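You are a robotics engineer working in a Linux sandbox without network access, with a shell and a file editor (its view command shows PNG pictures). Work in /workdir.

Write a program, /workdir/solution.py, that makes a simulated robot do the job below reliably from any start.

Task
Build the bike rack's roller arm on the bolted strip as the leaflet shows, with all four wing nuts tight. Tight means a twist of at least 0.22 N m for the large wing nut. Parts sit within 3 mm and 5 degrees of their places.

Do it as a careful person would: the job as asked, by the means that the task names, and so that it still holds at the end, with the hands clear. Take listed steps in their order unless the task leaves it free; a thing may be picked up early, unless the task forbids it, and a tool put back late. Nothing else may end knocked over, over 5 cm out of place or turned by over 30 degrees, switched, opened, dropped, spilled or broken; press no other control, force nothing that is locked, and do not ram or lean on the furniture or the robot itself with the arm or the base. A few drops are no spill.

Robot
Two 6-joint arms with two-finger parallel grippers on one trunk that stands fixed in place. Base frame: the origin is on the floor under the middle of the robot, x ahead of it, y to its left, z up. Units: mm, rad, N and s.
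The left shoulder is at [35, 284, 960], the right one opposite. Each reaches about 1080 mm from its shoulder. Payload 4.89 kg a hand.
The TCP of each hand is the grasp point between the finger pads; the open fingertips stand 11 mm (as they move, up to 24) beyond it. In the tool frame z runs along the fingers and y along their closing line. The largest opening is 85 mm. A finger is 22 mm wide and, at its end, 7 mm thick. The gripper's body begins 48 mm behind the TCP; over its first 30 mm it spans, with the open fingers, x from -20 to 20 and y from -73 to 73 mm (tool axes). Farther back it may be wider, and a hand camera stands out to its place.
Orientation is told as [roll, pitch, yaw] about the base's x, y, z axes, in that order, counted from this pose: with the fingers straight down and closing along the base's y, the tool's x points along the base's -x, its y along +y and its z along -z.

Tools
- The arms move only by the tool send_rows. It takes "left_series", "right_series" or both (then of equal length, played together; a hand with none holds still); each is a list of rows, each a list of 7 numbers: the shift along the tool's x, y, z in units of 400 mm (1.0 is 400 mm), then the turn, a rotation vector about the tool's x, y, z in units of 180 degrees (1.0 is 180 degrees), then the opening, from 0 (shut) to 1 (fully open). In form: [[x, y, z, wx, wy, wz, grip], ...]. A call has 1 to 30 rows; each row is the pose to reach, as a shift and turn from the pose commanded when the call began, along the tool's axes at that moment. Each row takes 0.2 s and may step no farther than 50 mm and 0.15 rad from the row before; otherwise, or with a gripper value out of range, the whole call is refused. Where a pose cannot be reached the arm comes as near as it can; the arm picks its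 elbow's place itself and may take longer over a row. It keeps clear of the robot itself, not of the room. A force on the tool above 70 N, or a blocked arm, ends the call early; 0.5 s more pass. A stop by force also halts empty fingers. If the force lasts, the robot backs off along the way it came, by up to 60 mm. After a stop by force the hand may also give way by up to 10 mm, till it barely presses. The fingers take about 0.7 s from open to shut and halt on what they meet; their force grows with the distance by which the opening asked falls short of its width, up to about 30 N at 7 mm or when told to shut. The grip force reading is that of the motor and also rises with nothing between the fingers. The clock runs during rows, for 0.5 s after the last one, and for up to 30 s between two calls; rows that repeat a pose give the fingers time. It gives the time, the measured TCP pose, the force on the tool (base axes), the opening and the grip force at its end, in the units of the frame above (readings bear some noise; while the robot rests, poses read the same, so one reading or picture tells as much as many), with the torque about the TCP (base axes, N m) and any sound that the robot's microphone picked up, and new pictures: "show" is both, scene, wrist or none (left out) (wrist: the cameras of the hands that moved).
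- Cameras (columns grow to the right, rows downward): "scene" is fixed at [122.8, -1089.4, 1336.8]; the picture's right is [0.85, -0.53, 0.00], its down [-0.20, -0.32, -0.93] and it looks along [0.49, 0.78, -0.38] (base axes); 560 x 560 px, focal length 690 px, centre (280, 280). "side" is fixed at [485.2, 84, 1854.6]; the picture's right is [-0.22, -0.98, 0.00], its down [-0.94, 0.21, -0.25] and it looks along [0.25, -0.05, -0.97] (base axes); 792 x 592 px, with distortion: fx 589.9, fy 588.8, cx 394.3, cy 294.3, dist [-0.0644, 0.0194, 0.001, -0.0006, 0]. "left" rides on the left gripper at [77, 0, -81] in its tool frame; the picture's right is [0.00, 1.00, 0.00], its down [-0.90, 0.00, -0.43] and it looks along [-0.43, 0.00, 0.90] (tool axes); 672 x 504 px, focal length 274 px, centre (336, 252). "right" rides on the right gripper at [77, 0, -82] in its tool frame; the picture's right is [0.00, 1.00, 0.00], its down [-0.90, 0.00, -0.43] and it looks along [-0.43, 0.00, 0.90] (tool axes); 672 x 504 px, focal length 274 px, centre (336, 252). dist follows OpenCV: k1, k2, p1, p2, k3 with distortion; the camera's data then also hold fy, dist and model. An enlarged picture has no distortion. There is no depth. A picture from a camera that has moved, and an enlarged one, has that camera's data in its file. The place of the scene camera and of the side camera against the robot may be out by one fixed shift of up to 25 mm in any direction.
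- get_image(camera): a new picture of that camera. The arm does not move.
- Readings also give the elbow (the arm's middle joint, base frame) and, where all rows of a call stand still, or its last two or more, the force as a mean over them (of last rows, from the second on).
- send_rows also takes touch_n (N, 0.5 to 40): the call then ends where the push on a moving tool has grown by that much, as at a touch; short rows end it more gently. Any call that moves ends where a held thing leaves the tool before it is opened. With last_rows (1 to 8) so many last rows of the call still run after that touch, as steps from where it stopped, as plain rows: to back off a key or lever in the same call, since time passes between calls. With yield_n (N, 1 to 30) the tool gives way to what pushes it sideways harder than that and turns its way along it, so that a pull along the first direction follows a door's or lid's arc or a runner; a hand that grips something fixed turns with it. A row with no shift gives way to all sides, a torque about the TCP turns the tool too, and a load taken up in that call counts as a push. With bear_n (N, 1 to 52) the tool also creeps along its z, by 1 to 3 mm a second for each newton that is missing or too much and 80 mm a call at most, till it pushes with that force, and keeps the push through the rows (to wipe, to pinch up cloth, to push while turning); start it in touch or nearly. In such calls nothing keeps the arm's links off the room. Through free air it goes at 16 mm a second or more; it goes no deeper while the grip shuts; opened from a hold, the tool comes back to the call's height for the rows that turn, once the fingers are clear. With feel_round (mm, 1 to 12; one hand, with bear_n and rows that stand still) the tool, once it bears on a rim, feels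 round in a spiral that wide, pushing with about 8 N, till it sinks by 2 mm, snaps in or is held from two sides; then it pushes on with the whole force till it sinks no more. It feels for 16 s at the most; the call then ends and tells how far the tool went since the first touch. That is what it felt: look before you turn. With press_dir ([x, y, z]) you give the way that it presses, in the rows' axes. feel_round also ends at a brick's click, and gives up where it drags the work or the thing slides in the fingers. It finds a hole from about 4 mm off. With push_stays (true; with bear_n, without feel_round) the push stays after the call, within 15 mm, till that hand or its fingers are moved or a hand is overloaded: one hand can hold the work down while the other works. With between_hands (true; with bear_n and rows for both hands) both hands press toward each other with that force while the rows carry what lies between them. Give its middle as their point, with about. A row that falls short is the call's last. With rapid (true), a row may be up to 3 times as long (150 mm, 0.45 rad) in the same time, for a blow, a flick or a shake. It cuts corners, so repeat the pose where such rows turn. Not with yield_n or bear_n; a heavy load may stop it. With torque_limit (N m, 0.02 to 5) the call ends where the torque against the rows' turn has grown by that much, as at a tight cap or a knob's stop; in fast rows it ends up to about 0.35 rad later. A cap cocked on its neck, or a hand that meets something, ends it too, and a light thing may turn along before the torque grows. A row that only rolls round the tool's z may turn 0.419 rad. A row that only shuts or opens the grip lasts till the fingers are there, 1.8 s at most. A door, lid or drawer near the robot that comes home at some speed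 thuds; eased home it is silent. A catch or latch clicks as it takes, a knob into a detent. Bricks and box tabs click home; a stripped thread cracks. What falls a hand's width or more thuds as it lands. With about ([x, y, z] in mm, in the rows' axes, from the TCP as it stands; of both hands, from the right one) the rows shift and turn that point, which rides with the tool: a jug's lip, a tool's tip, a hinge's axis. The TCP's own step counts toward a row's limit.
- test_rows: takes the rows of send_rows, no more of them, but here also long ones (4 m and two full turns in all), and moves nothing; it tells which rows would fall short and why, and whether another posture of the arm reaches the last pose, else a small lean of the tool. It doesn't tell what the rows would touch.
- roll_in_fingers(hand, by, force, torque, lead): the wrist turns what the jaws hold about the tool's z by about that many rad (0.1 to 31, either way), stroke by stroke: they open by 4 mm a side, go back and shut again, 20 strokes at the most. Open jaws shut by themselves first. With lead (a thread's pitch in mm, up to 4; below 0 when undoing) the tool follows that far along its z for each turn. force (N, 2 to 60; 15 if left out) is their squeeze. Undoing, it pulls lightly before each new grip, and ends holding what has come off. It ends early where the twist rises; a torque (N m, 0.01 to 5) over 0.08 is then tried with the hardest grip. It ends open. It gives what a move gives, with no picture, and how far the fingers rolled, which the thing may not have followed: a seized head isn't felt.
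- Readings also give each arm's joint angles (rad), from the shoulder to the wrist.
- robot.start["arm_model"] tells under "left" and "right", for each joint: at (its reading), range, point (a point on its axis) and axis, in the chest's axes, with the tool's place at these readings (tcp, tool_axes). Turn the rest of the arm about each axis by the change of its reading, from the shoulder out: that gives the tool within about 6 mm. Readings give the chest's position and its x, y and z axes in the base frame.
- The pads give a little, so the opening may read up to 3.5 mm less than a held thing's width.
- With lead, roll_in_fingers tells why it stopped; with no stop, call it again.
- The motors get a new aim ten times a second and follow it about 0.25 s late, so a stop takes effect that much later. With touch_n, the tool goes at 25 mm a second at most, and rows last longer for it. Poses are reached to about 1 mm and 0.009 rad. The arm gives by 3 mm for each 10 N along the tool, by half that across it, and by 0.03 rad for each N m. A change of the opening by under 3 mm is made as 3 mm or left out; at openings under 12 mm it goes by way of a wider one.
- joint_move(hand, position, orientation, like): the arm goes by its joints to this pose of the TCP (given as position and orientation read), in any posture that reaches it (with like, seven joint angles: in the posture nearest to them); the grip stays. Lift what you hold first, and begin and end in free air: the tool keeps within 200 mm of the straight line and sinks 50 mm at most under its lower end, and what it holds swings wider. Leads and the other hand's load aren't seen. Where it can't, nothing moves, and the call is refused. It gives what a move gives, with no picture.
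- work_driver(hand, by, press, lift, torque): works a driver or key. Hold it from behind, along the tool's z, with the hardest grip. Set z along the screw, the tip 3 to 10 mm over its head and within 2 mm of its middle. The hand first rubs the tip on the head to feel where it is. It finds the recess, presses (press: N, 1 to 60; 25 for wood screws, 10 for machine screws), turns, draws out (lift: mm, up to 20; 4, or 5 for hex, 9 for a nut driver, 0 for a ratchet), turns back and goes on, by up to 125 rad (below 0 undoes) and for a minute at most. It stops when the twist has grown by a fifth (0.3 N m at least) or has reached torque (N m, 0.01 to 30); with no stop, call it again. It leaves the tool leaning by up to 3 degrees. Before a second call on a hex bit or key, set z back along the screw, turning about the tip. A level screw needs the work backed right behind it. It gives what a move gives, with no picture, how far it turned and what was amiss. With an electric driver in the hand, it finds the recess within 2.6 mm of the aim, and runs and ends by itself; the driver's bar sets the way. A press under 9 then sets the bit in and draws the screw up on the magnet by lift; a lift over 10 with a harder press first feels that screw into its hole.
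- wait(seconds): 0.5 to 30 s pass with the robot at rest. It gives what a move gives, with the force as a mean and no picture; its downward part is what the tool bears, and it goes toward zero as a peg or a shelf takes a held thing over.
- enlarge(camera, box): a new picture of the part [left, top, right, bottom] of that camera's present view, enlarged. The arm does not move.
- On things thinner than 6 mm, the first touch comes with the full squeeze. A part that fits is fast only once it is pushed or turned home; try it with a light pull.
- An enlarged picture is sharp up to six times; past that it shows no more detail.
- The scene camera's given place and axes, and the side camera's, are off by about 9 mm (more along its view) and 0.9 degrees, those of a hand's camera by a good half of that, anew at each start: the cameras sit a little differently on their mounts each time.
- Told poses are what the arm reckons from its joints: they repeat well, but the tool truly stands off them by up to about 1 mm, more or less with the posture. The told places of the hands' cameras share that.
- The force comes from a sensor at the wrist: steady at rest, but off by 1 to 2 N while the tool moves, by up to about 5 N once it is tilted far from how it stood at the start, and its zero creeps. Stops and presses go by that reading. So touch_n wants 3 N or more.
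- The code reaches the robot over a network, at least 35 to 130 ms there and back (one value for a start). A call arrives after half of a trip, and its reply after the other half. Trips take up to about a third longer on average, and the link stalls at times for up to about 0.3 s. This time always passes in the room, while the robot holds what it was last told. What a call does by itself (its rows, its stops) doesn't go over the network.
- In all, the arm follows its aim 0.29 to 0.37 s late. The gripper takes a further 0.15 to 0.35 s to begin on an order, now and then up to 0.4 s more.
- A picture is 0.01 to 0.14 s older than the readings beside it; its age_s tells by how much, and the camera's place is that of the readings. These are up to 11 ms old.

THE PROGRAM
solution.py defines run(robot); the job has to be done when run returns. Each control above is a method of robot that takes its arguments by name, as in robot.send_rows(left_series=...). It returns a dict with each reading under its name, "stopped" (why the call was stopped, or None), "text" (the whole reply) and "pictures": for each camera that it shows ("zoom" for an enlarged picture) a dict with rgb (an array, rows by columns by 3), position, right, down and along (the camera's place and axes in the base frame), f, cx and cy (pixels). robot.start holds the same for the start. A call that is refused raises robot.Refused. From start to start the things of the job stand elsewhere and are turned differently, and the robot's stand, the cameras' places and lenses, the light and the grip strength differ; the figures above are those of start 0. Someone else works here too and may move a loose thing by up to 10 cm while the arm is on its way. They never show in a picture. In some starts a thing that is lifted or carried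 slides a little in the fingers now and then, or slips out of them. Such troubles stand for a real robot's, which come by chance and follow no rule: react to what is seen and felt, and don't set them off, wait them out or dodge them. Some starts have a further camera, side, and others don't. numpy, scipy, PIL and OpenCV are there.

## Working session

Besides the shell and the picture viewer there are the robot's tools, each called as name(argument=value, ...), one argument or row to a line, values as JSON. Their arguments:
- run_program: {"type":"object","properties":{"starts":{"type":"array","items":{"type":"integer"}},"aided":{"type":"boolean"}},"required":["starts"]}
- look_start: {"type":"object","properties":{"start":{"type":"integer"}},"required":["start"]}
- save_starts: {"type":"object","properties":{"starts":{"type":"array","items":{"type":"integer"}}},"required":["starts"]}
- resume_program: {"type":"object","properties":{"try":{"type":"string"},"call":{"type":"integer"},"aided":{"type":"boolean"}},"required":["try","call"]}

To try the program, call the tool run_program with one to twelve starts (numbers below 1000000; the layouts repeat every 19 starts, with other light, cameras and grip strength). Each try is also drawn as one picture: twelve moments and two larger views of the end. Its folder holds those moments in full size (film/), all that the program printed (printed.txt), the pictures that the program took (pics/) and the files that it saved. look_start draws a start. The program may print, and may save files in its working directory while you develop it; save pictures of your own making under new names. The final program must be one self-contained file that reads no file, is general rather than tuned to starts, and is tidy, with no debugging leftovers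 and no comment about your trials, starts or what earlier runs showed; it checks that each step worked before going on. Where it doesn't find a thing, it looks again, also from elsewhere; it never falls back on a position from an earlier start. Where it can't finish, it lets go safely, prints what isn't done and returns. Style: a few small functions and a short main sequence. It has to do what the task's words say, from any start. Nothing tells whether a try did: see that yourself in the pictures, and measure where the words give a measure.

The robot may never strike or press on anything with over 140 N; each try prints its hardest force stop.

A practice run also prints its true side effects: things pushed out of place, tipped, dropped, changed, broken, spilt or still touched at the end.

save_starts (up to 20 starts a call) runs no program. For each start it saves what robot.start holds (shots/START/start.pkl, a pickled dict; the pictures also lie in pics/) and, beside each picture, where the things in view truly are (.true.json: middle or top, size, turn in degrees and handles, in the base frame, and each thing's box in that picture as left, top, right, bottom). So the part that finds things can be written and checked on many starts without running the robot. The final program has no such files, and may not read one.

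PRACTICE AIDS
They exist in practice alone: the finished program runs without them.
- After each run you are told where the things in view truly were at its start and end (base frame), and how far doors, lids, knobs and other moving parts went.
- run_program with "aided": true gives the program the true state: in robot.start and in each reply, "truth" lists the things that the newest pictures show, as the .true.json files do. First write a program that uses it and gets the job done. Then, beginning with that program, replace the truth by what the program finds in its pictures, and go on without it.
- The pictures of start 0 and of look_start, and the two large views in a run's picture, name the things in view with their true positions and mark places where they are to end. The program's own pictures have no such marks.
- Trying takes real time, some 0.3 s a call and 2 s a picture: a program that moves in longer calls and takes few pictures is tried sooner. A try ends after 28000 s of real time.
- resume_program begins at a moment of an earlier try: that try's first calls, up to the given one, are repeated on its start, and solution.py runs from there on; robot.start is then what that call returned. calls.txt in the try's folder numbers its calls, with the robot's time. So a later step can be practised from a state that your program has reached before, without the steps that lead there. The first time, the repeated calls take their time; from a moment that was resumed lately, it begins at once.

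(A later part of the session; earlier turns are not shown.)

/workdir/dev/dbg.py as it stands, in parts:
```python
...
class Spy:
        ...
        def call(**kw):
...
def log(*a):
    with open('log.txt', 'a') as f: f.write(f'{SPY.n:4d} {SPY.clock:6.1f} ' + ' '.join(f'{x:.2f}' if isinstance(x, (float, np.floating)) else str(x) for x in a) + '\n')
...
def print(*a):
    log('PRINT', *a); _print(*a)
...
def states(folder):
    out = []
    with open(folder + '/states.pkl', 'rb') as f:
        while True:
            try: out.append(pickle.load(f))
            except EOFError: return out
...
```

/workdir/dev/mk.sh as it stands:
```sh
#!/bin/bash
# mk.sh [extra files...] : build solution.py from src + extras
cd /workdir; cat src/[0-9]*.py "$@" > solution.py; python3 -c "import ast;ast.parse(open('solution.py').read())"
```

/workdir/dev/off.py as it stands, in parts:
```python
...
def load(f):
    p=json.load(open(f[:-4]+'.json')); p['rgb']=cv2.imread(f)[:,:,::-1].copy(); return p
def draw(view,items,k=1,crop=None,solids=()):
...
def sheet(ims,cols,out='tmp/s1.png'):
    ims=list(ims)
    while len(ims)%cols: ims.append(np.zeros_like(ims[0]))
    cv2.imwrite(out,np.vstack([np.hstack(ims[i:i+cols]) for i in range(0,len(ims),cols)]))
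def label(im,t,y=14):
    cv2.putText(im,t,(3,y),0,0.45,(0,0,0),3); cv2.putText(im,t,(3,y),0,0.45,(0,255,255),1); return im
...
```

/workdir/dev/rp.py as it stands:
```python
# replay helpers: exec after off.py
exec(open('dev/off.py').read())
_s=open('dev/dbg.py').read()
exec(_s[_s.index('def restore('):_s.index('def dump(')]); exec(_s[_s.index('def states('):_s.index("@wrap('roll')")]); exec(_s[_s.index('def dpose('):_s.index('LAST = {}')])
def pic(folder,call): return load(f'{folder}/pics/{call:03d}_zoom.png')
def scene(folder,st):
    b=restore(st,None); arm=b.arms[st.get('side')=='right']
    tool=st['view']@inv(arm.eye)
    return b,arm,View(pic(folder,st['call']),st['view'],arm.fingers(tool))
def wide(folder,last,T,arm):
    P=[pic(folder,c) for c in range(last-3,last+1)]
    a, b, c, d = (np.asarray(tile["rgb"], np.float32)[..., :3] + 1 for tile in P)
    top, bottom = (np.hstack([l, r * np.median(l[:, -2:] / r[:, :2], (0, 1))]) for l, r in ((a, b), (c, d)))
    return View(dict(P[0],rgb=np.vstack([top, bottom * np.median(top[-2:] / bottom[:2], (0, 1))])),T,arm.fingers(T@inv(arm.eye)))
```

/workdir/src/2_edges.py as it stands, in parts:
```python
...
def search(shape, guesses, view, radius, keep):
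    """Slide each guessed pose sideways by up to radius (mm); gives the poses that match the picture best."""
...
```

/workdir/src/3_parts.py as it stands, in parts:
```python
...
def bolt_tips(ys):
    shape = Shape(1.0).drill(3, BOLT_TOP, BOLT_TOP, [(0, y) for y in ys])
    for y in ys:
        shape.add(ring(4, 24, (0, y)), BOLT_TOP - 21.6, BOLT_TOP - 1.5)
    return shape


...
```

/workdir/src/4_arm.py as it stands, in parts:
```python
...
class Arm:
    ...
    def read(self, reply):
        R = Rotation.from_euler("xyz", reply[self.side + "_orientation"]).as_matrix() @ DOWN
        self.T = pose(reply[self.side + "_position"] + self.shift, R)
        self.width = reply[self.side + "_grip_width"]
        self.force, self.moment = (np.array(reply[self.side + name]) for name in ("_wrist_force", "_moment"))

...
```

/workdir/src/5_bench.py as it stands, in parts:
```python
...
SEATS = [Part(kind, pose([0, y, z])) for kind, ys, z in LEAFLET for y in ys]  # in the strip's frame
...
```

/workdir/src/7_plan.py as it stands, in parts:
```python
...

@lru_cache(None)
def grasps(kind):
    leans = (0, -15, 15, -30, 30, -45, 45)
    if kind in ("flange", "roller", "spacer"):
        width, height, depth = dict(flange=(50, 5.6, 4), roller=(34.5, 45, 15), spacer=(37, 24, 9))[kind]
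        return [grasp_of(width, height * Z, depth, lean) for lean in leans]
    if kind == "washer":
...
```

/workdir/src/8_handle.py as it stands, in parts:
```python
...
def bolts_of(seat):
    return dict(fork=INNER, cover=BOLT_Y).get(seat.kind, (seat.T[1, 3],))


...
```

```bash
cd /workdir
grep -E '===' runs/015_start1/log.txt | awk '{printf "%s:%s ", $6, $2}'; echo; sed -n '1,75p' runs/015_start1/log.txt | cut -c1-170
```

```text
flange:17.6 flange:65.2 roller:107.5 roller:144.3 flange:183.6 flange:218.6 spacer:255.2 spacer:284.7 fork:315.7 spacer:349.2 spacer:419.0 cover:448.9 washer:477.0 washer:506.7 washer:721.6 washer:748.7 nut:779.2 nut:1379.3 nut:1719.5 nut:2225.5 3],:seat', 
  14   17.6 stock 5.2s lacks ['spacer', 'nut'] clutter 1 co0.89 fo0.78 wa1.00 wa1.00 wa1.00 wa1.00 ro0.81 ro0.83 fl0.69 fl0.76 fl0.76 fl0.81 sp0.47
  14   17.6 stock 9.1s lacks [] clutter 12 co0.92 fo0.78 wa0.91 wa0.89 wa0.87 wa0.81 ro0.81 ro0.83 fl0.69 fl0.76 fl0.76 fl0.81 sp0.47 nu0.63 nu0.67 nu0.67 sp0.90 nu0.82 s
  14   17.6 === seat 0 flange [141.5  15. ] cpu 16
  14   17.6 pick flange left cost 14 tilt 0 twist -1 open 64 grasp 0 
  18   43.5   locate flange 26 0.77 d[ 0.7 -0.2  0.8] a[-0.3 -0.1  1.5] at [-41.4 459.2   4.7]
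  19   47.7    feel free left [ 0.1  0.3 -0.6] F [0.  0.1 0.4] 
  20   47.7   locate flange 7 0.81 d[ 0.2  0.1 -0.4] a[ 0.1  0.1 -0.3] at [-41.2 459.3   4.2]
  20   47.7    settle 0 [-0.1  0.2 -0.2] 0.43
  21   50.3   picked True w 49.50 of 50
  23   55.4   hold True tight 0.81 broad 0.80 d[-0.1 -0.   0.1] a[-0.3 -0.   0. ] w 49.50
  23   55.4   bolts 0.88 d[0.8 0.5 0. ] a[0. 0. 0.] total d[0.8 0.5 0. ] a[0. 0. 0.]
  25   58.2    settle 1 [-0.2 -0.2  0. ] 0.19
  26   63.6    feel free left [-0.3 -0.2 -0.2] F [ 0.6  0.5 -0.3] 
  28   65.2   seated True 0.72 d[-0.7 -0.3  0.3] a[-0.1  0.1  0. ]
  28   65.2 === seat 1 flange [-141.5   15. ] cpu 17
  28   65.2 pick flange right cost 15 tilt 2 twist 5 open 64 grasp 0 
  33   81.5   locate flange 26 0.82 d[-0.4 -0.4 -0.5] a[ 1.9  1.6 -0.7] at [-178.7  322.     4.3]
  34   85.7    feel free left [ 0.5  0.2 -0.1] F [0.7 0.4 0.4] 
  35   85.7   locate flange 7 0.77 d[ 0.2  0.2 -0.3] a[-0.1 -0.1 -1.2] at [-178.5  322.2    4. ]
  36   87.0    settle 1 [-0.4  0.2  0.2] 0.14
  37   89.5   picked True w 50.10 of 50
  39   95.5   hold True tight 0.84 broad 0.84 d[-0.   0.  -0.2] a[-0.1  0.  -0. ] w 50.10
  39   95.5   bolts 0.87 d[-1.8 -0.7  0. ] a[ 0. -0.  0.] total d[-1.  -0.2  0.1] a[ 0. -0.  0.]
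  43  100.8    settle 3 [ 0.2  0.6 -0.4] 0.24
  44  105.9    feel free left [-0.1 -0.1  0.5] F [0.3 0.2 0.8] 
  46  107.5   seated True 0.89 d[-0.2 -0.2  0.2] a[-0.  -0.1 -0. ]
  46  107.5 === seat 2 roller [141.5  23. ] cpu 18
  46  107.5 pick roller left cost 1 tilt 1 twist -1 open 48 grasp 0 
  50  120.7   locate roller 26 0.62 d[0.4 0.4 1.5] a[-0.3  0.4 -0.3] at [-119.6  147.6   31.1]
  51  124.2    feel free left [-0.2 -0.1 -0.3] F [-0.2  0.   0.6] 
  52  124.2   locate roller 7 0.63 d[ 0.2  0.2 -0.2] a[ 0.  -0.1  0.1] at [-119.5  147.8   30.9]
  53  125.5    settle 1 [-0.3 -0.1 -0. ] 0.36
  54  127.9   picked True w 34.50 of 34.50
  56  131.4   hold True tight 0.74 broad 0.73 d[-0.2 -0.   0.2] a[-0.1  0.1 -0. ] w 34.50
  56  131.4   bolts 0.74 d[ 2.1  0.7 -0. ] a[-0. -0. -0.] total d[1.1 0.5 0.1] a[ 0. -0.  0.]
  60  136.4    settle 3 [ 0.7 -0.2  0.3] 0.38
  61  142.7    feel free left [0.1 0.2 1.4] F [-0.1  0.5  3.7] 
  63  144.3   seated True 0.65 d[-0.5  0.4  0.8] a[0.5 0.5 0. ]
  63  144.3 === seat 3 roller [-141.5   23. ] cpu 19
  63  144.3 pick roller right cost 0 tilt 1 twist -3 open 48 grasp 0 
  68  159.7   locate roller 26 0.76 d[-2.1 -1.   2.7] a[-0.4 -1.3 -2.3] at [-58.2 139.3  32.8]
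  69  162.9    feel free left [-0.2  0.3  0.2] F [0.3 0.7 0.6] 
  70  162.9   locate roller 7 0.69 d[ 0.1  0.4 -1.2] a[ 0.1 -0.1 -3.2] at [-58.1 139.7  31.6]
  71  164.2    settle 1 [-0.3 -0.2 -0.2] 0.31
  72  165.8   picked True w 34.80 of 34.50
  74  170.5   hold True tight 0.68 broad 0.74 d[0.  0.1 0. ] a[-0.1 -0.1  0.2] w 34.80
  74  170.5   bolts 0.76 d[-2.  -0.6 -0. ] a[ 0. -0.  0.] total d[-0.9 -0.2  0.1] a[ 0. -0.  0.]
  78  175.5    settle 3 [ 0.5  0.2 -0.8] 0.13
  79  181.7    feel free left [-0.1  0.3  2.7] F [-0.9  0.1  4.6] 
  81  183.6   seated True 0.70 d[ 0.4 -0.1  0.9] a[-0.   0.9  0. ]
  81  183.6 === seat 4 flange [141.5  83. ] cpu 20
  81  183.6 pick flange left cost 1 tilt 1 twist -2 open 64 grasp 0 
  85  196.0   locate flange 26 0.71 d[ 0.7 -0.   0.7] a[ 0.3  0.4 -0.5] at [ 59.7 452.4   4.3]
  86  200.3    feel free left [-0.2 -0.1 -0.3] F [-0.2  0.4  0.1] 
  87  200.3   locate flange 7 0.79 d[ 0.3 -0.2 -0. ] a[ 0.1 -0.1  1.1] at [ 59.9 452.2   4.3]
  88  201.6    settle 1 [-0.3  0.  -0.4] 0.47
  89  204.0   picked True w 50.10 of 50
  91  208.7   hold True tight 0.80 broad 0.80 d[ 0. -0.  0.] a[-0.1  0.  -0. ] w 50.10
  91  208.7   bolts 0.79 d[2.1 0.6 0.1] a[ 0. -0.  0.] total d[1.2 0.4 0.1] a[ 0. -0.  0.]
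  95  213.9    settle 3 [-0.9 -0.1 -0.2] 0.07
  96  216.9    feel touch left [ 0.7  0.4 15. ] F [-0.3 -0.3  1.9] 
  98  218.6   seated True 0.81 d[-0.7  0.4  0.2] a[-0.   0.2 -0. ]
  98  218.6 === seat 5 flange [-141.5   83. ] cpu 21
  98  218.6 pick flange right cost 1 tilt 1 twist 14 open 64 grasp 0 
 102  232.2   locate flange 26 0.78 d[-0.6  0.7  0.3] a[-1.1  0.4 -0.1] at [-153.9   81.1    4.3]
 103  236.5    feel free left [-0.4  0.2  0.5] F [0.9 0.6 0.2] 
 104  236.5   locate flange 7 0.80 d[ 0.1  0.1 -0.3] a[-0.  -0.1 -2.5] at [-153.8   81.2    4.1]
 105  237.8    settle 1 [ 0.4 -0.5 -0.2] 0.25
 106  240.2   picked True w 48.90 of 50
 108  244.7   hold True tight 0.83 broad 0.83 d[-0.1 -0.  -0. ] a[ 0.  -0.1 -0. ] w 48.90
 108  244.7   bolts 0.79 d[-2.1 -0.4  0. ] a[ 0. -0.  0.] total d[-0.8  0.   0.1] a[ 0. -0.  0.]
 112  249.9    settle 3 [ 0.1  0.4 -0.1] 0.31
 113  253.6    feel free left [ 0.1 -0.4  0.9] F [-0.2  0.6  1.6] 
 115  255.2   seated True 0.87 d[-0.2 -0.4  0.3] a[-0.1 -0.1  0. ]
 115  255.2 === seat 6 spacer [45. 15.] cpu 22
```

```bash
cd /workdir && awk '/=== seat 16/{f=1} f' runs/015_start1/log.txt | cut -c1-175 | head -95
```

```text
 400  779.2 === seat 16 nut [141.5 109. ] cpu 55
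 400  779.2 pick nut right cost 196 tilt 44 twist 66 open 53 grasp 11 relay
 403  790.3   locate nut 26 0.75 d[1.  1.1 0.3] a[-0.3 -2.2  1.5] at [ -71.3 -382.4    7.5]
 404  794.6    feel free left [-0.1 -0.1  0.3] F [ 1.5 -1.1  0.2] 
 405  794.6   locate nut 7 0.85 d[-2.1 -1.6  1. ] a[-0.2  0.1 -1.2] at [ -73.4 -384.     8.5]
 408  798.4    settle 3 [-0.6  0.1  0.3] 0.49
 410  802.3 PRINT Trying again: the fingers missed the nut.
 415  806.9 stock 3.4s lacks ['nut'] clutter 12 sp0.48 nu0.82 nu0.65 nu0.67 nu0.50
 421  819.4 stock 0.6s lacks ['nut'] clutter 12 sp0.45 nu0.82 nu0.65 nu0.67 nu0.50
 427  829.5 stock 2.6s lacks ['nut'] clutter 13 sp0.45 nu0.81 nu0.57 nu0.84 nu0.50 nu0.48/81
 432  835.8 stock 9.2s lacks ['nut'] clutter 16 sp0.45 nu0.81 nu0.57 nu0.84 nu0.50 nu0.54/67
 437  847.7 stock 4.4s lacks ['nut'] clutter 16 sp0.45 nu0.81 nu0.52 nu0.72/84 nu0.50
 443  862.2 stock 0.4s lacks ['nut'] clutter 13 nu0.81 nu0.52 nu0.72/84 nu0.50
 449  872.2 stock 3.2s lacks ['nut'] clutter 13 nu0.79 nu0.80/87 nu0.63 nu0.40
 455  885.5 stock 0.7s lacks ['nut'] clutter 13 nu0.79 nu0.80/87 nu0.63 nu0.40
 461  895.2 stock 1.3s lacks ['nut'] clutter 14 nu0.70 nu0.58 nu0.70 nu0.40 nu0.64
 461  895.2 pick nut right cost 322 tilt 0 twist 60 open 27 grasp pinch relay
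 464  904.0   locate nut 26 0.81 d[-0.6 -1.4  4. ] a[-36.3 -13.2 -10. ] at [-115.8 -112.4    8.8]
 464  904.0   picked False w 27.30 of 12.59
 464  904.0 pick nut right cost 339 tilt 0 twist -31 open 50 grasp pinch relay
 467  917.9   locate nut 26 0.92 d[ 0.6  0.4 -2.2] a[ 4.5 -0.6  0.8] at [-115.3 -112.     6.5]
 467  917.9   picked False w 49.20 of 39.51
 467  917.9 pick nut right cost 330 tilt 0 twist -31 open 50 grasp pinch relay
 470  923.3   locate nut 26 0.90 d[-0.2 -0.   0.5] a[-4.1  2.3 -2. ] at [-115.4 -112.1    7. ]
 471  927.8    feel free left [ 0.6 -0.2 -0. ] F [0.6 0.6 1.5] 
 472  927.8   locate nut 7 0.85 d[ 0.3 -0.2 -0.1] a[ 2.6 -1.8  1.2] at [-115.1 -112.3    6.9]
 475  931.5    settle 3 [-0.3  0.1 -0.1] 0.13
 476  933.9   picked True w 39.90 of 39.59
 478  939.2   hold True tight 0.84 broad 0.84 d[-0.1 -0.1  0.2] a[-0.1  0.6  0.2] w 39.90
 479  944.4    feel touch left [-0.6 -0.4  3.3] F [0.9 0.3 1.8] 
 482  947.5   locate nut 20 0.66 d[-0.9  3.  -0.2] a[0.1 0.6 2.4] at [-151.4  -22.5    7.4]
 482  947.5 pick nut right cost 175 tilt 44 twist 13 open 53 grasp 11 relay
 485  956.4   locate nut 26 0.69 d[ 0.5 -0.5  0.2] a[-15.8  -7.8  -0.9] at [-150.9  -23.     7.6]
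 485  956.4   picked False w 53.70 of 39.40
 485  956.4 pick nut right cost 198 tilt 48 twist -130 open 53 grasp 10 relay
 489  970.7   locate nut 26 0.81 d[ 0.5  0.1 -1.4] a[1.2 0.5 0.3] at [-147.3 -432.4    7.3]
 490  975.2    feel free left [-0.3  0.3  0.2] F [ 1.1  0.1 -0.7] 
 491  975.2   locate nut 7 0.79 d[ 0.6  0.1 -1.5] a[-0.8  4.5 -0.2] at [-146.8 -432.3    5.7]
 494  978.9    settle 3 [-0.5  0.3 -0.9] 0.20
 495  981.4   picked True w 39.60 of 39.40
 497  989.3 SOUND heard: thud
 497  989.3 PRINT Trying again: the nut left the fingers.
 502  992.9 stock 0.6s lacks [] clutter 10 nu0.68 nu0.65 nu0.54 nu0.69 nu0.79/84
 502  992.9 pick nut right cost 177 tilt 44 twist -22 open 53 grasp 10 relay
 505 1005.1   locate nut 26 0.56 d[  0.7 -19.5   3.2] a[ 22.8   6.2 159.5] at [-142.7 -631.6   -0.7]
 505 1005.1   picked False w 53.70 of 39.40
 505 1005.1 pick nut right cost 206 tilt 46 twist 28 open 53 grasp 11 relay
 509 1024.7   locate nut 26 0.71 d[ 0.1 -0.   1.3] a[-1.6  0.8 -2.3] at [ -78.5 -369.2    7.6]
 510 1029.0    feel free left [-0.2  0.1 -0.1] F [ 1.5 -0.9  0.4] 
 511 1029.0   locate nut 7 0.86 d[-2.4 -0.3  0.7] a[0.6 0.5 0.2] at [ -80.9 -369.5    8.3]
 512 1030.4    settle 1 [-0.2  0.2  0. ] 0.19
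 514 1034.5 PRINT Trying again: the fingers missed the nut.
 519 1038.5 stock 0.9s lacks [] clutter 9 nu0.79 nu0.69 nu0.82 nu0.64
 519 1038.5 pick nut right cost 195 tilt 47 twist 2 open 53 grasp 11 relay
 522 1049.0   locate nut 26 0.73 d[ 0.6  0.5 -1. ] a[-0.6  2.  -0.8] at [ -77.4 -358.     7.6]
 523 1053.4    feel free left [-0.3  0.7  0.1] F [ 0.6 -0.7  0.7] 
 524 1053.4   locate nut 7 0.86 d[-2.4  0.8  0.9] a[0.5 0.2 0.3] at [ -79.8 -357.2    8.5]
 526 1055.8    settle 2 [-0.   0.1 -0.3] 0.15
 528 1060.0 PRINT Trying again: the fingers missed the nut.
 533 1064.2 stock 3.8s lacks ['nut'] clutter 13 nu0.79 nu0.69 nu0.90
 539 1077.2 stock 0.9s lacks ['nut'] clutter 15 nu0.79 nu0.73 nu0.90
 545 1087.5 stock 3.1s lacks ['nut'] clutter 15 nu0.62 nu0.67 nu0.71 nu0.55
 550 1094.3 stock 10.6s lacks ['nut'] clutter 16 nu0.62 nu0.69 nu0.55 nu0.64 nu0.54/67
 555 1107.6 stock 4.6s lacks ['nut'] clutter 17 nu0.64 nu0.69 nu0.51 nu0.64
 561 1122.3 stock 0.5s lacks ['nut'] clutter 13 nu0.64 nu0.69 nu0.51 nu0.64
 567 1132.4 stock 3.0s lacks ['nut'] clutter 10 nu0.80 nu0.69 nu0.54 nu0.76/83
 573 1145.5 stock 4.9s lacks ['nut'] clutter 11 nu0.80 nu0.81/87 nu0.54 nu0.76/83
 579 1159.5 stock 0.2s lacks [] clutter 13 nu0.59 nu0.63 nu0.66 nu0.59
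 579 1159.5 pick nut right cost 3 tilt 1 twist -48 open 30 grasp 0 
 582 1165.8   locate nut 26 0.75 d[0.4 1.  0.9] a[-0.7 -0.5  0. ] at [ -61.7 -372.7   11.8]
 583 1170.1    feel free left [ 1.   0.3 -0.1] F [ 0.3 -0.1 -0.3] 
 584 1170.1   locate nut 7 0.74 d[ 0.5 -0.5 -1. ] a[1.  0.4 0. ] at [ -61.3 -373.2   10.8]
 585 1171.4    settle 1 [-0.  -0.2 -0.1] 0.29
 586 1173.2   picked True w 16.80 of 16.50
 589 1186.6   hold False tight 0.54 broad 0.62 d[-3.2  1.   3.1] a[ 2.2 -1.3 -0.4] w 16.80
 589 1186.6   bolts 0.46 d[-4.4 -0.2  0. ] a[ 0. -0. -0.] total d[-3.2 -0.2 -0.1] a[ 0.  -0.  -0.3]
 591 1188.0   hold True tight 0.58 broad 0.60 d[-0.2  0.1  0.1] a[ 0.5  0.6 -0.1] w 16.80
 591 1188.0   bolts 0.35 d[0. 0. 0.] a[0. 0. 0.] total d[-3.2 -0.2 -0.1] a[ 0.  -0.  -0.3]
 593 1189.5   hold True tight 0.61 broad 0.62 d[-0.1 -0.   0. ] a[0.2 0.6 0. ] w 16.80
 593 1189.5   bolts 0.34 d[0. 0. 0.] a[0. 0. 0.] total d[-3.2 -0.2 -0.1] a[ 0.  -0.  -0.3]
 595 1190.9   hold True tight 0.60 broad 0.59 d[ 0.  -0.  -0.1] a[0.3 0.5 0.1] w 16.80
 595 1190.9   bolts 0.35 d[0. 0. 0.] a[0. 0. 0.] total d[-3.2 -0.2 -0.1] a[ 0.  -0.  -0.3]
 595 1190.9 PRINT Trying again: the nut could not be lined up with its bolt.
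 598 1200.4   hold True tight 0.58 broad 0.59 d[ 0.1 -0.1 -0.1] a[-0.2  0.1 -0.4] w 16.80
 599 1205.6    feel free left [-0.1  0.   0.4] F [0.  0.3 1.8] 
 602 1208.7   locate nut 20 0.72 d[-3.2 -2.   4.3] a[-0.1 -1.2  6.4] at [-109.3  148.1   11.7]
 607 1214.8 stock 0.2s lacks [] clutter 10 nu0.80 nu0.63 nu0.91 nu0.72
 607 1214.8 pick nut right cost 100 tilt 1 twist -2 open 30 grasp 0 
 610 1228.8   locate nut 26 0.72 d[-0.2 -0.  -0.1] a[0.4 0.1 0.6] at [-109.5  148.1   11.6]
 611 1233.2    feel free left [ 0.4 -0.2 -0.2] F [ 0.4  0.3 -0.2] 
 612 1233.2   locate nut 7 0.73 d[ 0.7  0.1 -1. ] a[-0.4  1.1 -0.1] at [-108.8  148.1   10.6]
 613 1234.5    settle 1 [-0.2 -0.1 -0. ] 0.19
 614 1236.2   picked True w 16.80 of 16.50
 617 1245.9   hold True tight 0.74 broad 0.75 d[-0.9  0.1  0.2] a[ 0.3  1.3 -0.1] w 16.80
 617 1245.9   bolts 0.52 d[6.1 1.6 0. ] a[ 0. -0. -0.] total d[ 2.8  1.4 -0. ] a[ 0.  -0.  -0.3]
```

```bash
cd /workdir && cat > dev/v1.py <<'EOF'
# v1.py folder call... : draw looks with fits
exec(open('dev/rp.py').read())
folder='runs/'+sys.argv[1]; S=states(folder); ims=[]
for c in sys.argv[2:]:
    plain=c.endswith('p'); c=int(c.rstrip('p'))
    sts=[s for s in S if s['call']==c and 'view' in s and s['tag']!='stock']; st=sts[-1]
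    b,arm,v=scene(folder,st); items=[]
    if st['tag']=='locate': p=b.loose[st['index']]; items=[(p.shape,p.T)]
    elif st['tag']=='seated': items=[(SEATS[st['mounted']].shape,st['found'])]
    else:
        items=[(arm.load.shape,arm.T@arm.held)]
        if st['tag']=='bolts': items.append((bolt_tips(bolts_of(SEATS[st['mounted']])),b.strip))
    im=draw(v,[] if plain else items); im=cv2.resize(im,(532,399),interpolation=cv2.INTER_AREA); ims.append(label(im,f"{c} {st['tag']}"))
sheet(ims,3 if len(ims)>4 else 2)
EOF
OMP_NUM_THREADS=1 python3 dev/v1.py 015_start1 403 405 509 511 491 591
```

```text
Traceback (most recent call last):
  File "/workdir/dev/v1.py", line 7, in <module>
    b,arm,v=scene(folder,st); items=[]
            ~~~~~^^^^^^^^^^^
  File "<string>", line 9, in scene
  File "<string>", line 5, in pic
  File "<string>", line 8, in load
FileNotFoundError: [Errno 2] No such file or directory: 'runs/015_start1/pics/405_zoom.json'
```

View /workdir/tmp/s1.png

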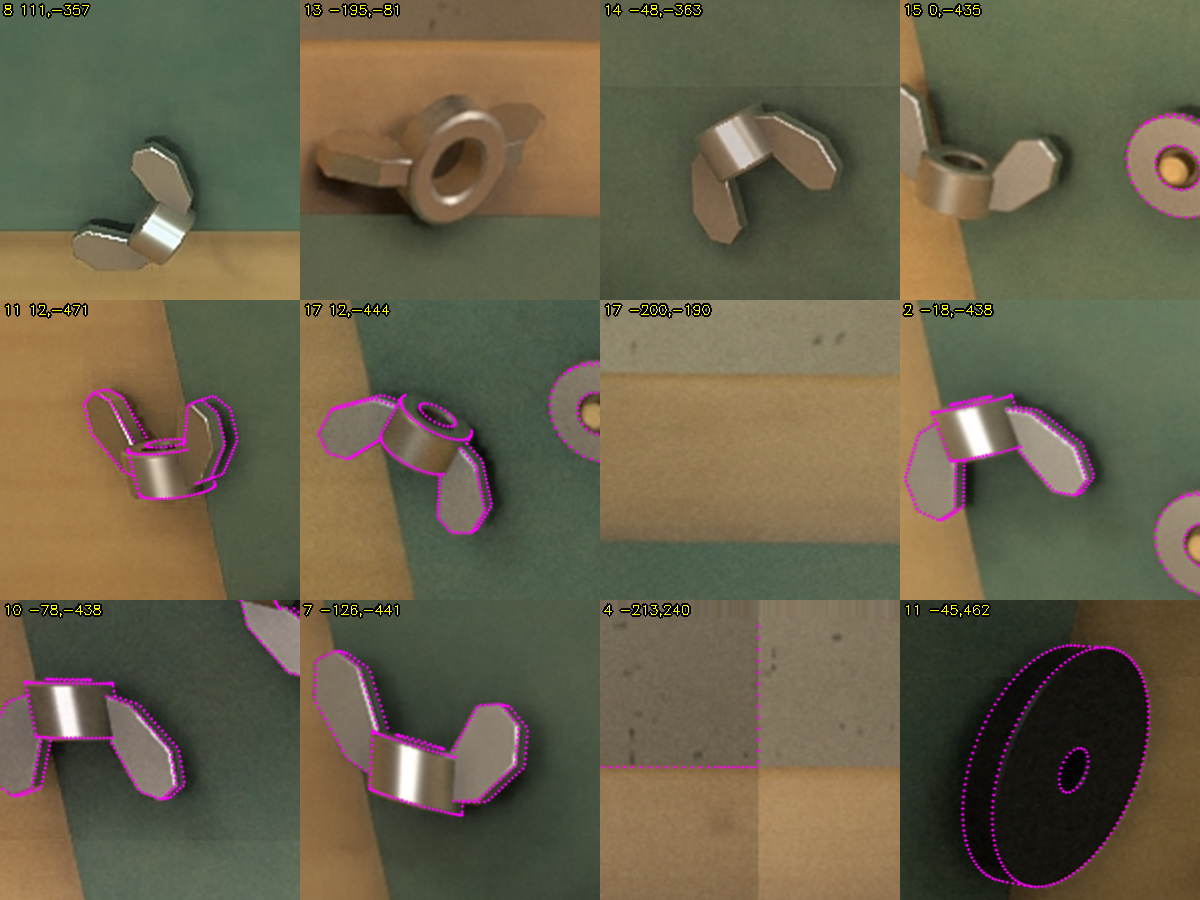

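```bash
cd /workdir && ls runs/015_start1/pics | grep png | head -20 | tr '\n' ' '; ls runs/015_start1/pics | grep -c png; grep -c enlarge runs/015_start1/calls.txt; grep enlarge runs/015_start1/calls.txt | head -20 | awk '{printf "%s ",$1}'; ls runs/015_start1/pics | grep png | sort -n | tail -3; ls runs/015_start1/pics | grep png | sed -n '95,125p' | tr '\n' ' '; du -sh runs/015_start1
```

```text
000_left.png 000_right.png 000_scene.png 000_side.png 004_zoom.png 006_zoom.png 007_zoom.png 008_zoom.png 009_zoom.png 013_zoom.png 014_zoom.png 015_zoom.png 016_zoom.png 022_zoom.png 024_zoom.png 029_zoom.png 035_zoom.png 043_zoom.png 045_zoom.png 051_zoom.png 505
501
3 5 6 7 8 11 12 13 14 18 20 23 28 33 35 39 46 50 52 56 1399_zoom.png
1404_zoom.png
1406_zoom.png
1187_zoom.png 1188_zoom.png 1191_zoom.png 1192_zoom.png 1193_zoom.png 1194_zoom.png 1197_zoom.png 1198_zoom.png 1199_zoom.png 1200_zoom.png 1203_zoom.png 1204_zoom.png 1205_zoom.png 1206_zoom.png 1209_zoom.png 1212_zoom.png 1217_zoom.png 1221_zoom.png 1225_zoom.png 1229_zoom.png 1233_zoom.png 1235_zoom.png 1236_zoom.png 1237_zoom.png 1238_zoom.png 123_zoom.png 1241_zoom.png 1242_zoom.png 1243_zoom.png 1244_zoom.png 1247_zoom.png 195M	runs/015_start1
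```

```bash
cd /workdir && python3 - <<'EOF'
p='dev/rp.py'; s=open(p).read()
s=s.replace("def pic(folder,call): return load(f'{folder}/pics/{call:03d}_zoom.png')",'''@lru_cache(None)
def picmap(folder):
    calls=[int(l.split()[0]) for l in open(folder+'/calls.txt') if 'enlarge' in l]
    files=sorted(glob.glob(folder+'/pics/*_zoom.png'),key=lambda f:int(os.path.basename(f).split('_')[0]))
    return dict(zip(calls[len(calls)-len(files):],files))
def pic(folder,call): return load(picmap(folder)[call])''')
open(p,'w').write(s)
EOF
OMP_NUM_THREADS=1 python3 dev/v1.py 015_start1 403 405 509 511 491 591
```

```text
(no output)
```

View /workdir/tmp/s1.png

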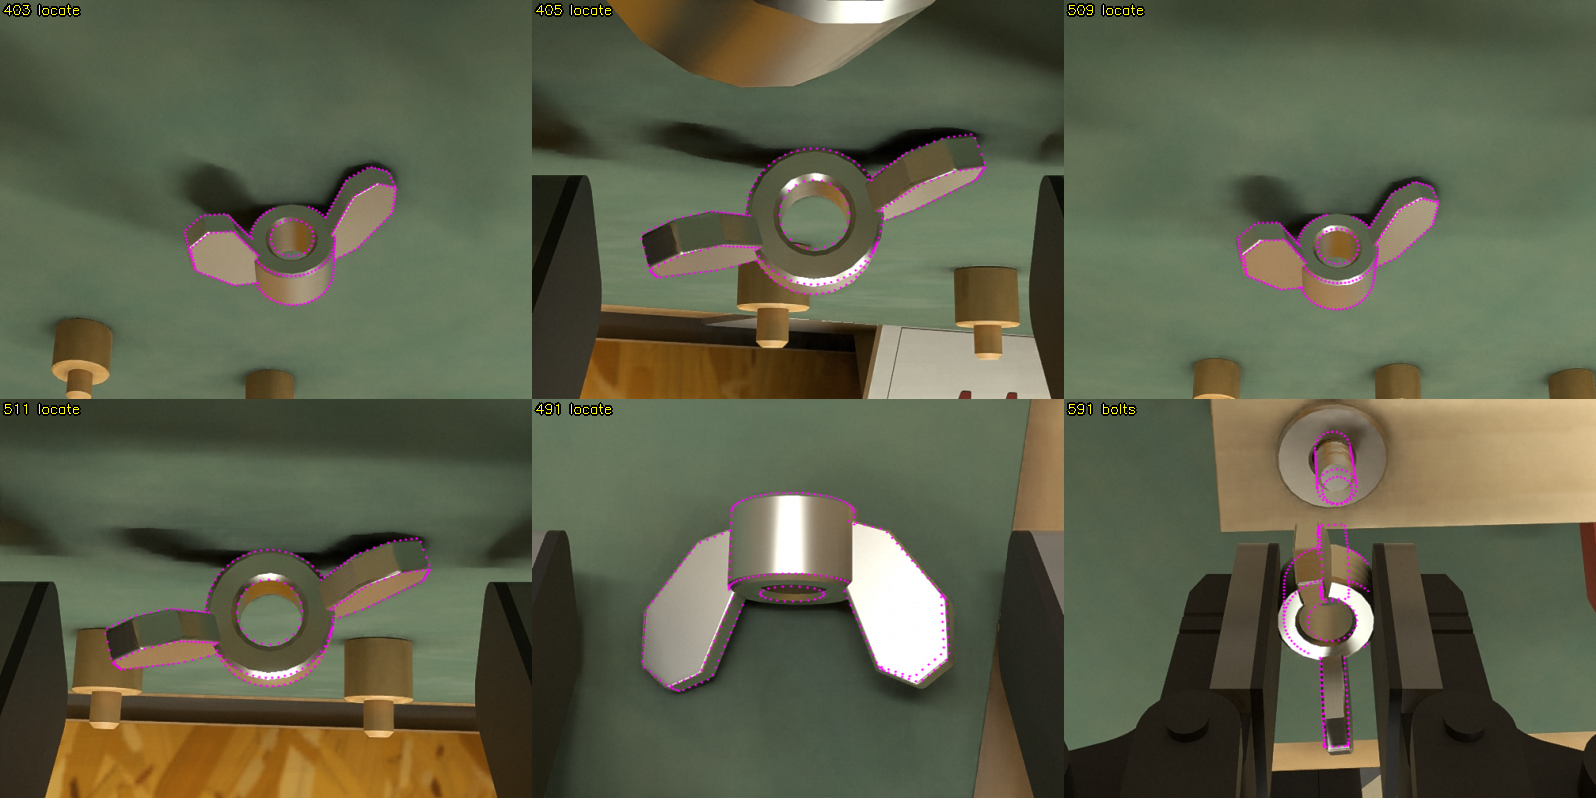

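```bash
cd /workdir && grep -B6 -m1 ' roll ' runs/015_start1/log.txt | cut -c1-150; grep ' roll ' runs/015_start1/log.txt | head -48 | sed -E "s/\{'torque_limit': /tl/; s/stopped in row/row/; s/\(right hand.*//" | cut -c1-150;  for n in 1 5 0 9; do tail -8 runs/015_start$n/log.txt | grep -E 'Mishap|Error|Refused' ; done
```

```text
 613 1234.5    settle 1 [-0.2 -0.1 -0. ] 0.19
 614 1236.2   picked True w 16.80 of 16.50
 617 1245.9   hold True tight 0.74 broad 0.75 d[-0.9  0.1  0.2] a[ 0.3  1.3 -0.1] w 16.80
 617 1245.9   bolts 0.52 d[6.1 1.6 0. ] a[ 0. -0. -0.] total d[ 2.8  1.4 -0. ] a[ 0.  -0.  -0.3]
 621 1250.9    settle 3 [0.4 0.3 0.1] 0.15
 622 1253.2    feel touch left [-0.1 -0.5  3.4] F [0.3 0.5 0.6] 
 623 1257.1    roll 319.64 {'bear_n': 5}  twist -159.79 [  1.5 140.7 145.4] F [ 0.3 -0.6  6.4] M [(-0.09), (0.11), (0.02)] w 16.80 
 623 1257.1    roll 319.64 {'bear_n': 5}  twist -159.79 [  1.5 140.7 145.4] F [ 0.3 -0.6  6.4] M [(-0.09), (0.11), (0.02)] w 16.80 
 624 1261.3    roll -319.64 {'bear_n': 2}  twist 159.52 [  1.1 141.3 145.4] F [0.3 1.6 1.2] M [(-0.18), (0.09), (0.0)] w 16.80 
 630 1271.4    roll 319.96 {'bear_n': 5}  twist -159.65 [  1.3 141.8 142.5] F [-1.7  0.9  4.7] M [(-0.14), (-0.09), (0.03)] w 16.80 
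 635 1282.4    roll 180 tl0.1}  twist -159.09 [  0.1 141.6 141.1] F [0.3 1.  0. ] M [(-0.14), (0.02), (0.03)] w 16.80 
 637 1290.2    roll 180 tl0.1}  twist -159.33 [ -0.1 141.5 140.8] F [0.6 1.5 1.3] M [(-0.18), (0.13), (0.03)] w 16.80 
 639 1297.2    roll 180 tl0.1}  twist -159.07 [ -0.2 141.6 140.6] F [ 0.7  1.7 -0.1] M [(-0.22), (0.09), (0.03)] w 16.80 
 641 1304.7    roll 180 tl0.1}  twist -159.26 [  0.1 141.5 139.9] F [ 0.4  1.7 -0.5] M [(-0.22), (-0.02), (0.03)] w 16.80 
 643 1311.9    roll 180 tl0.1}  twist -159.39 [  0.1 141.5 139.6] F [0.4 1.6 0.4] M [(-0.2), (-0.02), (0.04)] w 16.80 
 645 1319.7    roll 180 tl0.1}  twist -158.98 [ -0.2 141.6 139. ] F [1.1 0.9 0.1] M [(-0.12), (0.15), (0.03)] w 16.80 
 647 1327.2    roll 180 tl0.1}  twist -159.15 [  0.4 141.6 138. ] F [ 0.4  0.8 -0.1] M [(-0.07), (-0.02), (0.03)] w 16.80 
 649 1334.8    roll 180 tl0.1}  twist -159.22 [  0.1 141.7 137.4] F [0.7 0.7 0.6] M [(-0.08), (0.04), (0.04)] w 16.80 
 651 1341.3    roll 180 tl0.1}  twist -159.23 [ -0.  141.6 137.1] F [1.4 1.3 0.9] M [(-0.16), (0.11), (0.02)] w 16.80 
 653 1351.0    roll 90 tl0.1}  twist -69.41 [  0.1 141.7 136.6] F [ 0.9  1.6 -0.2] M [(-0.24), (0.11), (0.04)] w 16.80 
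 654 1356.3    roll 90 tl0.1}  twist -159.17 [  0.2 141.6 136.3] F [1.  0.7 0.8] M [(-0.12), (0.12), (0.03)] w 16.80 
 656 1366.1    roll 90 tl0.1}  twist -69.25 [  0.1 141.7 135.9] F [0.2 0.7 0.6] M [(-0.11), (0.03), (0.04)] w 16.80 
 657 1370.9    roll 90 tl0.1} STOPPED twist -138.95 [  0.1 141.8 135.7] F [ 0.8  1.3 -0.1] M [(-0.17), (0.12), (-0.18)] w 15.60 row 20 
 658 1372.1    roll 2 {}  twist -139.47 [  0.1 141.8 135.7] F [1.1 0.7 0.8] M [(-0.1), (0.12), (0.21)] w 15.60 
 660 1374.3    roll 2 {}  twist -141.43 [  0.2 141.9 135.7] F [0.9 0.6 0.4] M [(-0.11), (0.1), (0.32)] w 15.90 
 662 1376.5    roll 2 {}  twist -142.84 [  0.2 141.8 135.7] F [ 0.4  0.4 -0.1] M [(-0.12), (0.06), (0.51)] w 15.90 
 744 1551.0    roll 311.63 {'bear_n': 5}  twist -160.14 [  2.1  44.5 143. ] F [3.6 1.7 5.9] M [(-0.29), (-0.04), (0.04)] w 16.80 
 750 1563.7    roll 180 tl0.1}  twist -160.43 [  0.9  45.2 143.1] F [1.9 1.9 3.4] M [(-0.2), (0.05), (0.02)] w 16.80 
 752 1570.9    roll 180 tl0.1}  twist -160.66 [  0.8  45.4 142.1] F [ 2.9  3.2 -0.8] M [(-0.2), (-0.06), (0.02)] w 16.80 
 754 1578.6    roll 180 tl0.1}  twist -160.64 [  1.3  45.3 141.5] F [3.1 3.9 0.4] M [(-0.24), (-0.03), (0.03)] w 16.80 
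 756 1586.4    roll 180 tl0.1}  twist -160.45 [  1.   45.2 141.3] F [2.8 2.1 0.7] M [(-0.16), (-0.14), (0.02)] w 16.80 
 758 1594.5    roll 180 tl0.1}  twist -160.61 [  0.1  45.1 140.3] F [2.2 2.9 0.3] M [(-0.07), (0.02), (0.02)] w 16.80 
 760 1601.4    roll 180 tl0.1}  twist -160.11 [  1.4  45.6 140. ] F [2.8 2.5 2.9] M [(-0.19), (-0.05), (0.03)] w 16.80 
 762 1608.5    roll 180 tl0.1}  twist -160.40 [  1.1  45.3 139.5] F [3.8 0.8 2.3] M [(-0.13), (-0.04), (0.01)] w 16.80 
 764 1616.8    roll 180 tl0.1}  twist -160.11 [  1.3  45.4 138.6] F [3.1 3.5 1. ] M [(-0.29), (-0.01), (0.02)] w 16.80 
 766 1623.5    roll 180 tl0.1}  twist -160.58 [  0.8  45.6 137.9] F [3.5 2.  0.2] M [(-0.23), (-0.06), (0.02)] w 16.80 
 768 1634.0    roll 90 tl0.1}  twist -70.49 [  0.7  45.8 137.7] F [2.6 3.6 0.1] M [(-0.09), (0.02), (0.02)] w 16.80 
 769 1639.4    roll 90 tl0.1}  twist -160.29 [  0.7  45.3 137.7] F [2.5 0.9 1.6] M [(-0.08), (0.1), (0.02)] w 16.80 
 771 1651.1    roll 90 tl0.1}  twist -70.35 [  0.7  45.4 137. ] F [3.  4.3 0.5] M [(-0.2), (-0.01), (0.03)] w 16.80 
 772 1656.5    roll 90 tl0.1}  twist -160.09 [  0.6  45.  136.9] F [3.1 0.7 2.6] M [(-0.16), (0.04), (0.13)] w 16.80 
 774 1661.8    roll 90 tl0.1} STOPPED twist 18.63 [  0.8  44.1 136.6] F [ 1.9  1.5 -0.2] M [(-0.28), (0.15), (-0.11)] w 16.80 row 2 
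 775 1662.9    roll 2 {}  twist 17.42 [  1.   44.1 136.6] F [ 1.6  1.5 -0.8] M [(-0.2), (0.1), (0.1)] w 16.80 
 777 1665.3    roll 2 {}  twist 15.37 [  1.2  44.1 136.5] F [ 1.8  1.2 -0.7] M [(-0.19), (0.14), (0.11)] w 16.80 
 779 1667.5    roll 2 {}  twist 13.42 [  1.1  44.2 136.5] F [1.4 1.6 0.4] M [(-0.16), (0.11), (0.1)] w 16.80 
 781 1669.7    roll 2 {}  twist 11.30 [  1.   44.2 136.5] F [ 0.6  1.9 -0.6] M [(-0.29), (0.07), (0.11)] w 16.80 
 783 1671.9    roll 2 {}  twist 9.45 [  1.   44.2 136.5] F [0.9 1.4 0.6] M [(-0.17), (0.13), (0.1)] w 16.80 
 785 1674.1    roll 2 {}  twist 7.55 [  1.   44.2 136.5] F [1.4 1.  0.4] M [(-0.18), (0.16), (0.08)] w 16.80 
 787 1676.4    roll 2 {}  twist 5.25 [  1.   44.3 136.5] F [1.3 1.  0. ] M [(-0.16), (0.16), (0.08)] w 16.80 
 789 1678.6    roll 2 {}  twist 3.42 [  0.9  44.3 136.5] F [ 1.   1.  -0.4] M [(-0.17), (0.12), (0.04)] w 16.80 
 791 1680.8    roll 2 {}  twist 1.12 [  0.9  44.4 136.5] F [-0.3  1.1  0.3] M [(-0.16), (-0.04), (0.02)] w 16.50 
 793 1683.0    roll 2 {}  twist -0.78 [  0.9  44.4 136.5] F [0.8 1.2 0.2] M [(-0.16), (0.17), (-0.01)] w 16.50 
 795 1685.2    roll 2 {}  twist -2.75 [  0.9  44.4 136.5] F [0.6 1.8 0.5] M [(-0.24), (0.08), (-0.04)] w 16.50 
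 797 1687.6    roll 2 {}  twist -4.68 [  0.9  44.5 136.5] F [0.4 0.6 0.4] M [(-0.08), (0.09), (-0.03)] w 15.90 
 799 1690.0    roll 2 {}  twist -6.65 [  0.8  44.5 136.5] F [0.8 1.  0.2] M [(-0.15), (0.1), (0.07)] w 15.90 
 801 1692.2    roll 2 {}  twist -8.70 [  0.8  44.6 136.4] F [0.2 1.5 0.4] M [(-0.2), (0.04), (0.13)] w 15.60 
    raise Mishap(f"no {seat.kind} could be put on")
<run_path>.Mishap: no nut could be put on
    raise Mishap(f"no {seat.kind} could be put on")
<run_path>.Mishap: no nut could be put on
    raise Mishap(f"no {seat.kind} could be put on")
<run_path>.Mishap: no nut could be put on
    raise Mishap(f"no {seat.kind} could be put on")
<run_path>.Mishap: no nut could be put on
```

```bash
cd /workdir && cat > dev/rolls.py <<'EOF'
import sys,re
for f in sys.argv[1:]:
    out=''
    for l in open(f):
        if '=== seat' in l and 'nut' in l: out+='\n'+f[5:15]+' '+l.split()[4]+': '
        m=re.search(r'roll (\S+) (\{.*\}) (STOPPED)? twist (\S+) \[(.*?)\] F \[(.*?)\] M \[.*, \((\S+)\)\] w (\S+)',l)
        if m:
            d,o,st,tw,p,F,M,w=m.groups()
            if 'bear' in o: out+=f'\n  start({d}) z{p.split()[2]} M{M} | '
            elif d in('180','90') and not st and abs(float(M))<0.06: out+='.' if d=='180' else ','
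            else: out+=f' {"S" if st else ""}{float(tw):.0f}:{M}'+('' if w=='16.80' else f'w{w[:4]}')
    print(out)
EOF
python3 dev/rolls.py runs/015_start*/log.txt
```

```text
015_start0 16: 
  start(321.66) z142.5 M0.06 |  -160:0.06w15.5. -160:0.06w15.5... -160:0.06w15.5 -160:0.06w15.5 -159:0.06w15.5 -70:0.06w15.5,, -160:0.06w15.5 S-33:-0.03w15.9 -34:0.32w15.9 -36:0.44w16.3
015_start0 17: 
  start(312.81) z141.8 M0.05 | ... -159:0.06w16.6.. -159:0.06w16.6.., -159:0.06w16.6 S-30:-0.07w15.5 -32:0.1w15.5 -34:0.11w15.5 -36:0.11w15.5 -38:0.08w15.5 -40:0.12w15.5 -42:0.12w15.5 -44:0.14w15.5 -46:0.15w15.5 -48:0.15w15.5 -50:0.16w15.5 -52:0.18w15.9 -54:0.17w15.9 -56:0.2w15.9 -58:0.19w15.9 -60:0.19w15.9 -62:0.23w15.9 -63:0.25w15.9 -66:0.27w15.9 -68:0.26w15.9 -70:0.28w15.9 -71:0.3w15.9 -73:0.31w15.9 -75:0.34w15.9 -77:0.34w15.9 -79:0.35w15.9
015_start0 18: 
  start(324.33) z144.7 M-0.01 | 
  start(-324.33) z145. M-0.04 | 
  start(324.01) z141.9 M0.01 | .........,, S-22:-0.12w15.5 -23:0.08w15.5 -25:0.06w15.5 -27:0.08w15.5 -29:0.11w15.5 -31:0.07w15.5 -33:0.09w15.5 -35:0.11w15.5 -37:0.08w15.5 -39:0.11w15.5 -41:0.12w15.5 -43:0.13w15.9 -45:0.13w15.9 -47:0.14w15.9 -49:0.16w15.9 -51:0.18w15.9 -53:0.19w15.9 -55:0.19w15.9 -57:0.22w15.9 -59:0.23w15.9 -61:0.27w15.9 -63:0.24w15.9 -65:0.31w15.9 -67:0.3w15.9 -69:0.3w15.9 -71:0.39w15.9
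015_start0 19: 

015_start1 16: 
  start(319.64) z145.4 M0.02 | 
  start(-319.64) z145.4 M0.0 | 
  start(319.96) z142.5 M0.03 | .........,,, S-139:-0.18w15.6 -139:0.21w15.6 -141:0.32w15.9 -143:0.51w15.9
015_start1 17: 
  start(311.63) z143. M0.04 | .........,,, -160:0.13 S19:-0.11 17:0.1 15:0.11 13:0.1 11:0.11 9:0.1 8:0.08 5:0.08 3:0.04 1:0.02w16.5 -1:-0.01w16.5 -3:-0.04w16.5 -5:-0.03w15.9 -7:0.07w15.9 -9:0.13w15.6 -11:0.15w15.6 -13:0.13w15.6 -15:0.16w15.6 -16:0.18w15.6 -18:0.17w15.6 -20:0.19w15.6 -22:0.21w15.6 -25:0.24w15.6 -26:0.22w15.6 -28:0.24w15.6 -30:0.25w15.9
015_start1 18: 
  start(319.00) z142.7 M0.03 | .........,, S-34:-0.09w15.6 -35:0.06w15.6 -37:0.07w15.6 -39:0.08w15.6 -41:0.1w15.6 -43:0.1w15.6 -45:0.11w15.6 -47:0.09w15.6 -49:0.1w15.6 -51:0.11w15.6 -53:0.12w15.6 -55:0.11w15.6 -57:0.12w15.6 -59:0.14w15.6 -61:0.16w15.6 -63:0.15w15.6 -65:0.16w15.6 -67:0.15w15.6 -69:0.19w15.6 -71:0.2w15.6 -73:0.23w15.6 -74:0.21w15.6 -77:0.26w15.6 -78:0.19w15.9 -80:0.26w15.9 -82:0.31w15.9
015_start1 19: 

015_start5 16: 
  start(312.99) z143.8 M0.04 | ... -159:0.06w16.7.....,,, S-153:-0.14w15.6 -154:0.2w15.6 -156:0.31w16.0 -158:0.55w16.0
015_start5 17: 
  start(320.21) z141.7 M0.05 |  -160:0.06w16.7. -160:0.06w16.7. -159:0.07w16.7 -160:0.06w16.7 -160:0.07w16.7 -160:0.07w16.7 -160:0.06w16.7 -70:0.08w16.7 -159:0.06w16.7 S0:-0.06w16.7 -1:0.08w16.7 -3:0.1w16.7 -6:0.1w16.7 -7:0.07w16.7 -9:0.05w16.7 -11:0.03w16.3 -13:0.01w16.3 -16:0.0w16.0 -18:0.02w16.0 -20:0.09w15.6 -21:0.09w15.6 -23:0.11w15.6 -26:0.1w15.6 -27:0.1w15.6 -29:0.11w15.6 -32:0.14w15.6 -33:0.15w15.6 -36:0.13w15.6 -38:0.18w15.6 -40:0.16w15.6 -42:0.21w15.6 -43:0.21w15.6 -46:0.2w15.6 -47:0.2w15.6 -49:0.23w16.0
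015_start5 18: 
  start(324.22) z143. M0.08 |  -160:0.09w16.7 -160:0.06w16.7 -160:0.06w16.7 -160:0.08w16.7 -160:0.06w16.7 -160:0.07w16.7 -160:0.07w16.7 -160:0.08w16.7 -160:0.09w16.7 -70:0.08w16.7 -160:0.1w16.7 S17:-0.05w16.7 16:0.12w16.7 14:0.15w16.7 12:0.12w16.7 10:0.12w16.7 8:0.11w16.7 6:0.1w16.7 4:0.08w16.7 2:0.07w16.3 -0:0.04w16.3 -2:0.0w16.0 -4:0.03w16.0 -6:0.12w15.6 -8:0.13w15.6 -10:0.15w15.6 -12:0.14w15.6 -14:0.15w15.6 -16:0.17w15.6 -18:0.17w15.6 -20:0.15w15.6 -22:0.12w15.6 -24:0.12w15.6 -26:0.14w15.6 -28:0.16w15.6 -30:0.13w15.6 -32:0.16w15.6
015_start5 19: 

015_start9 16: 
```

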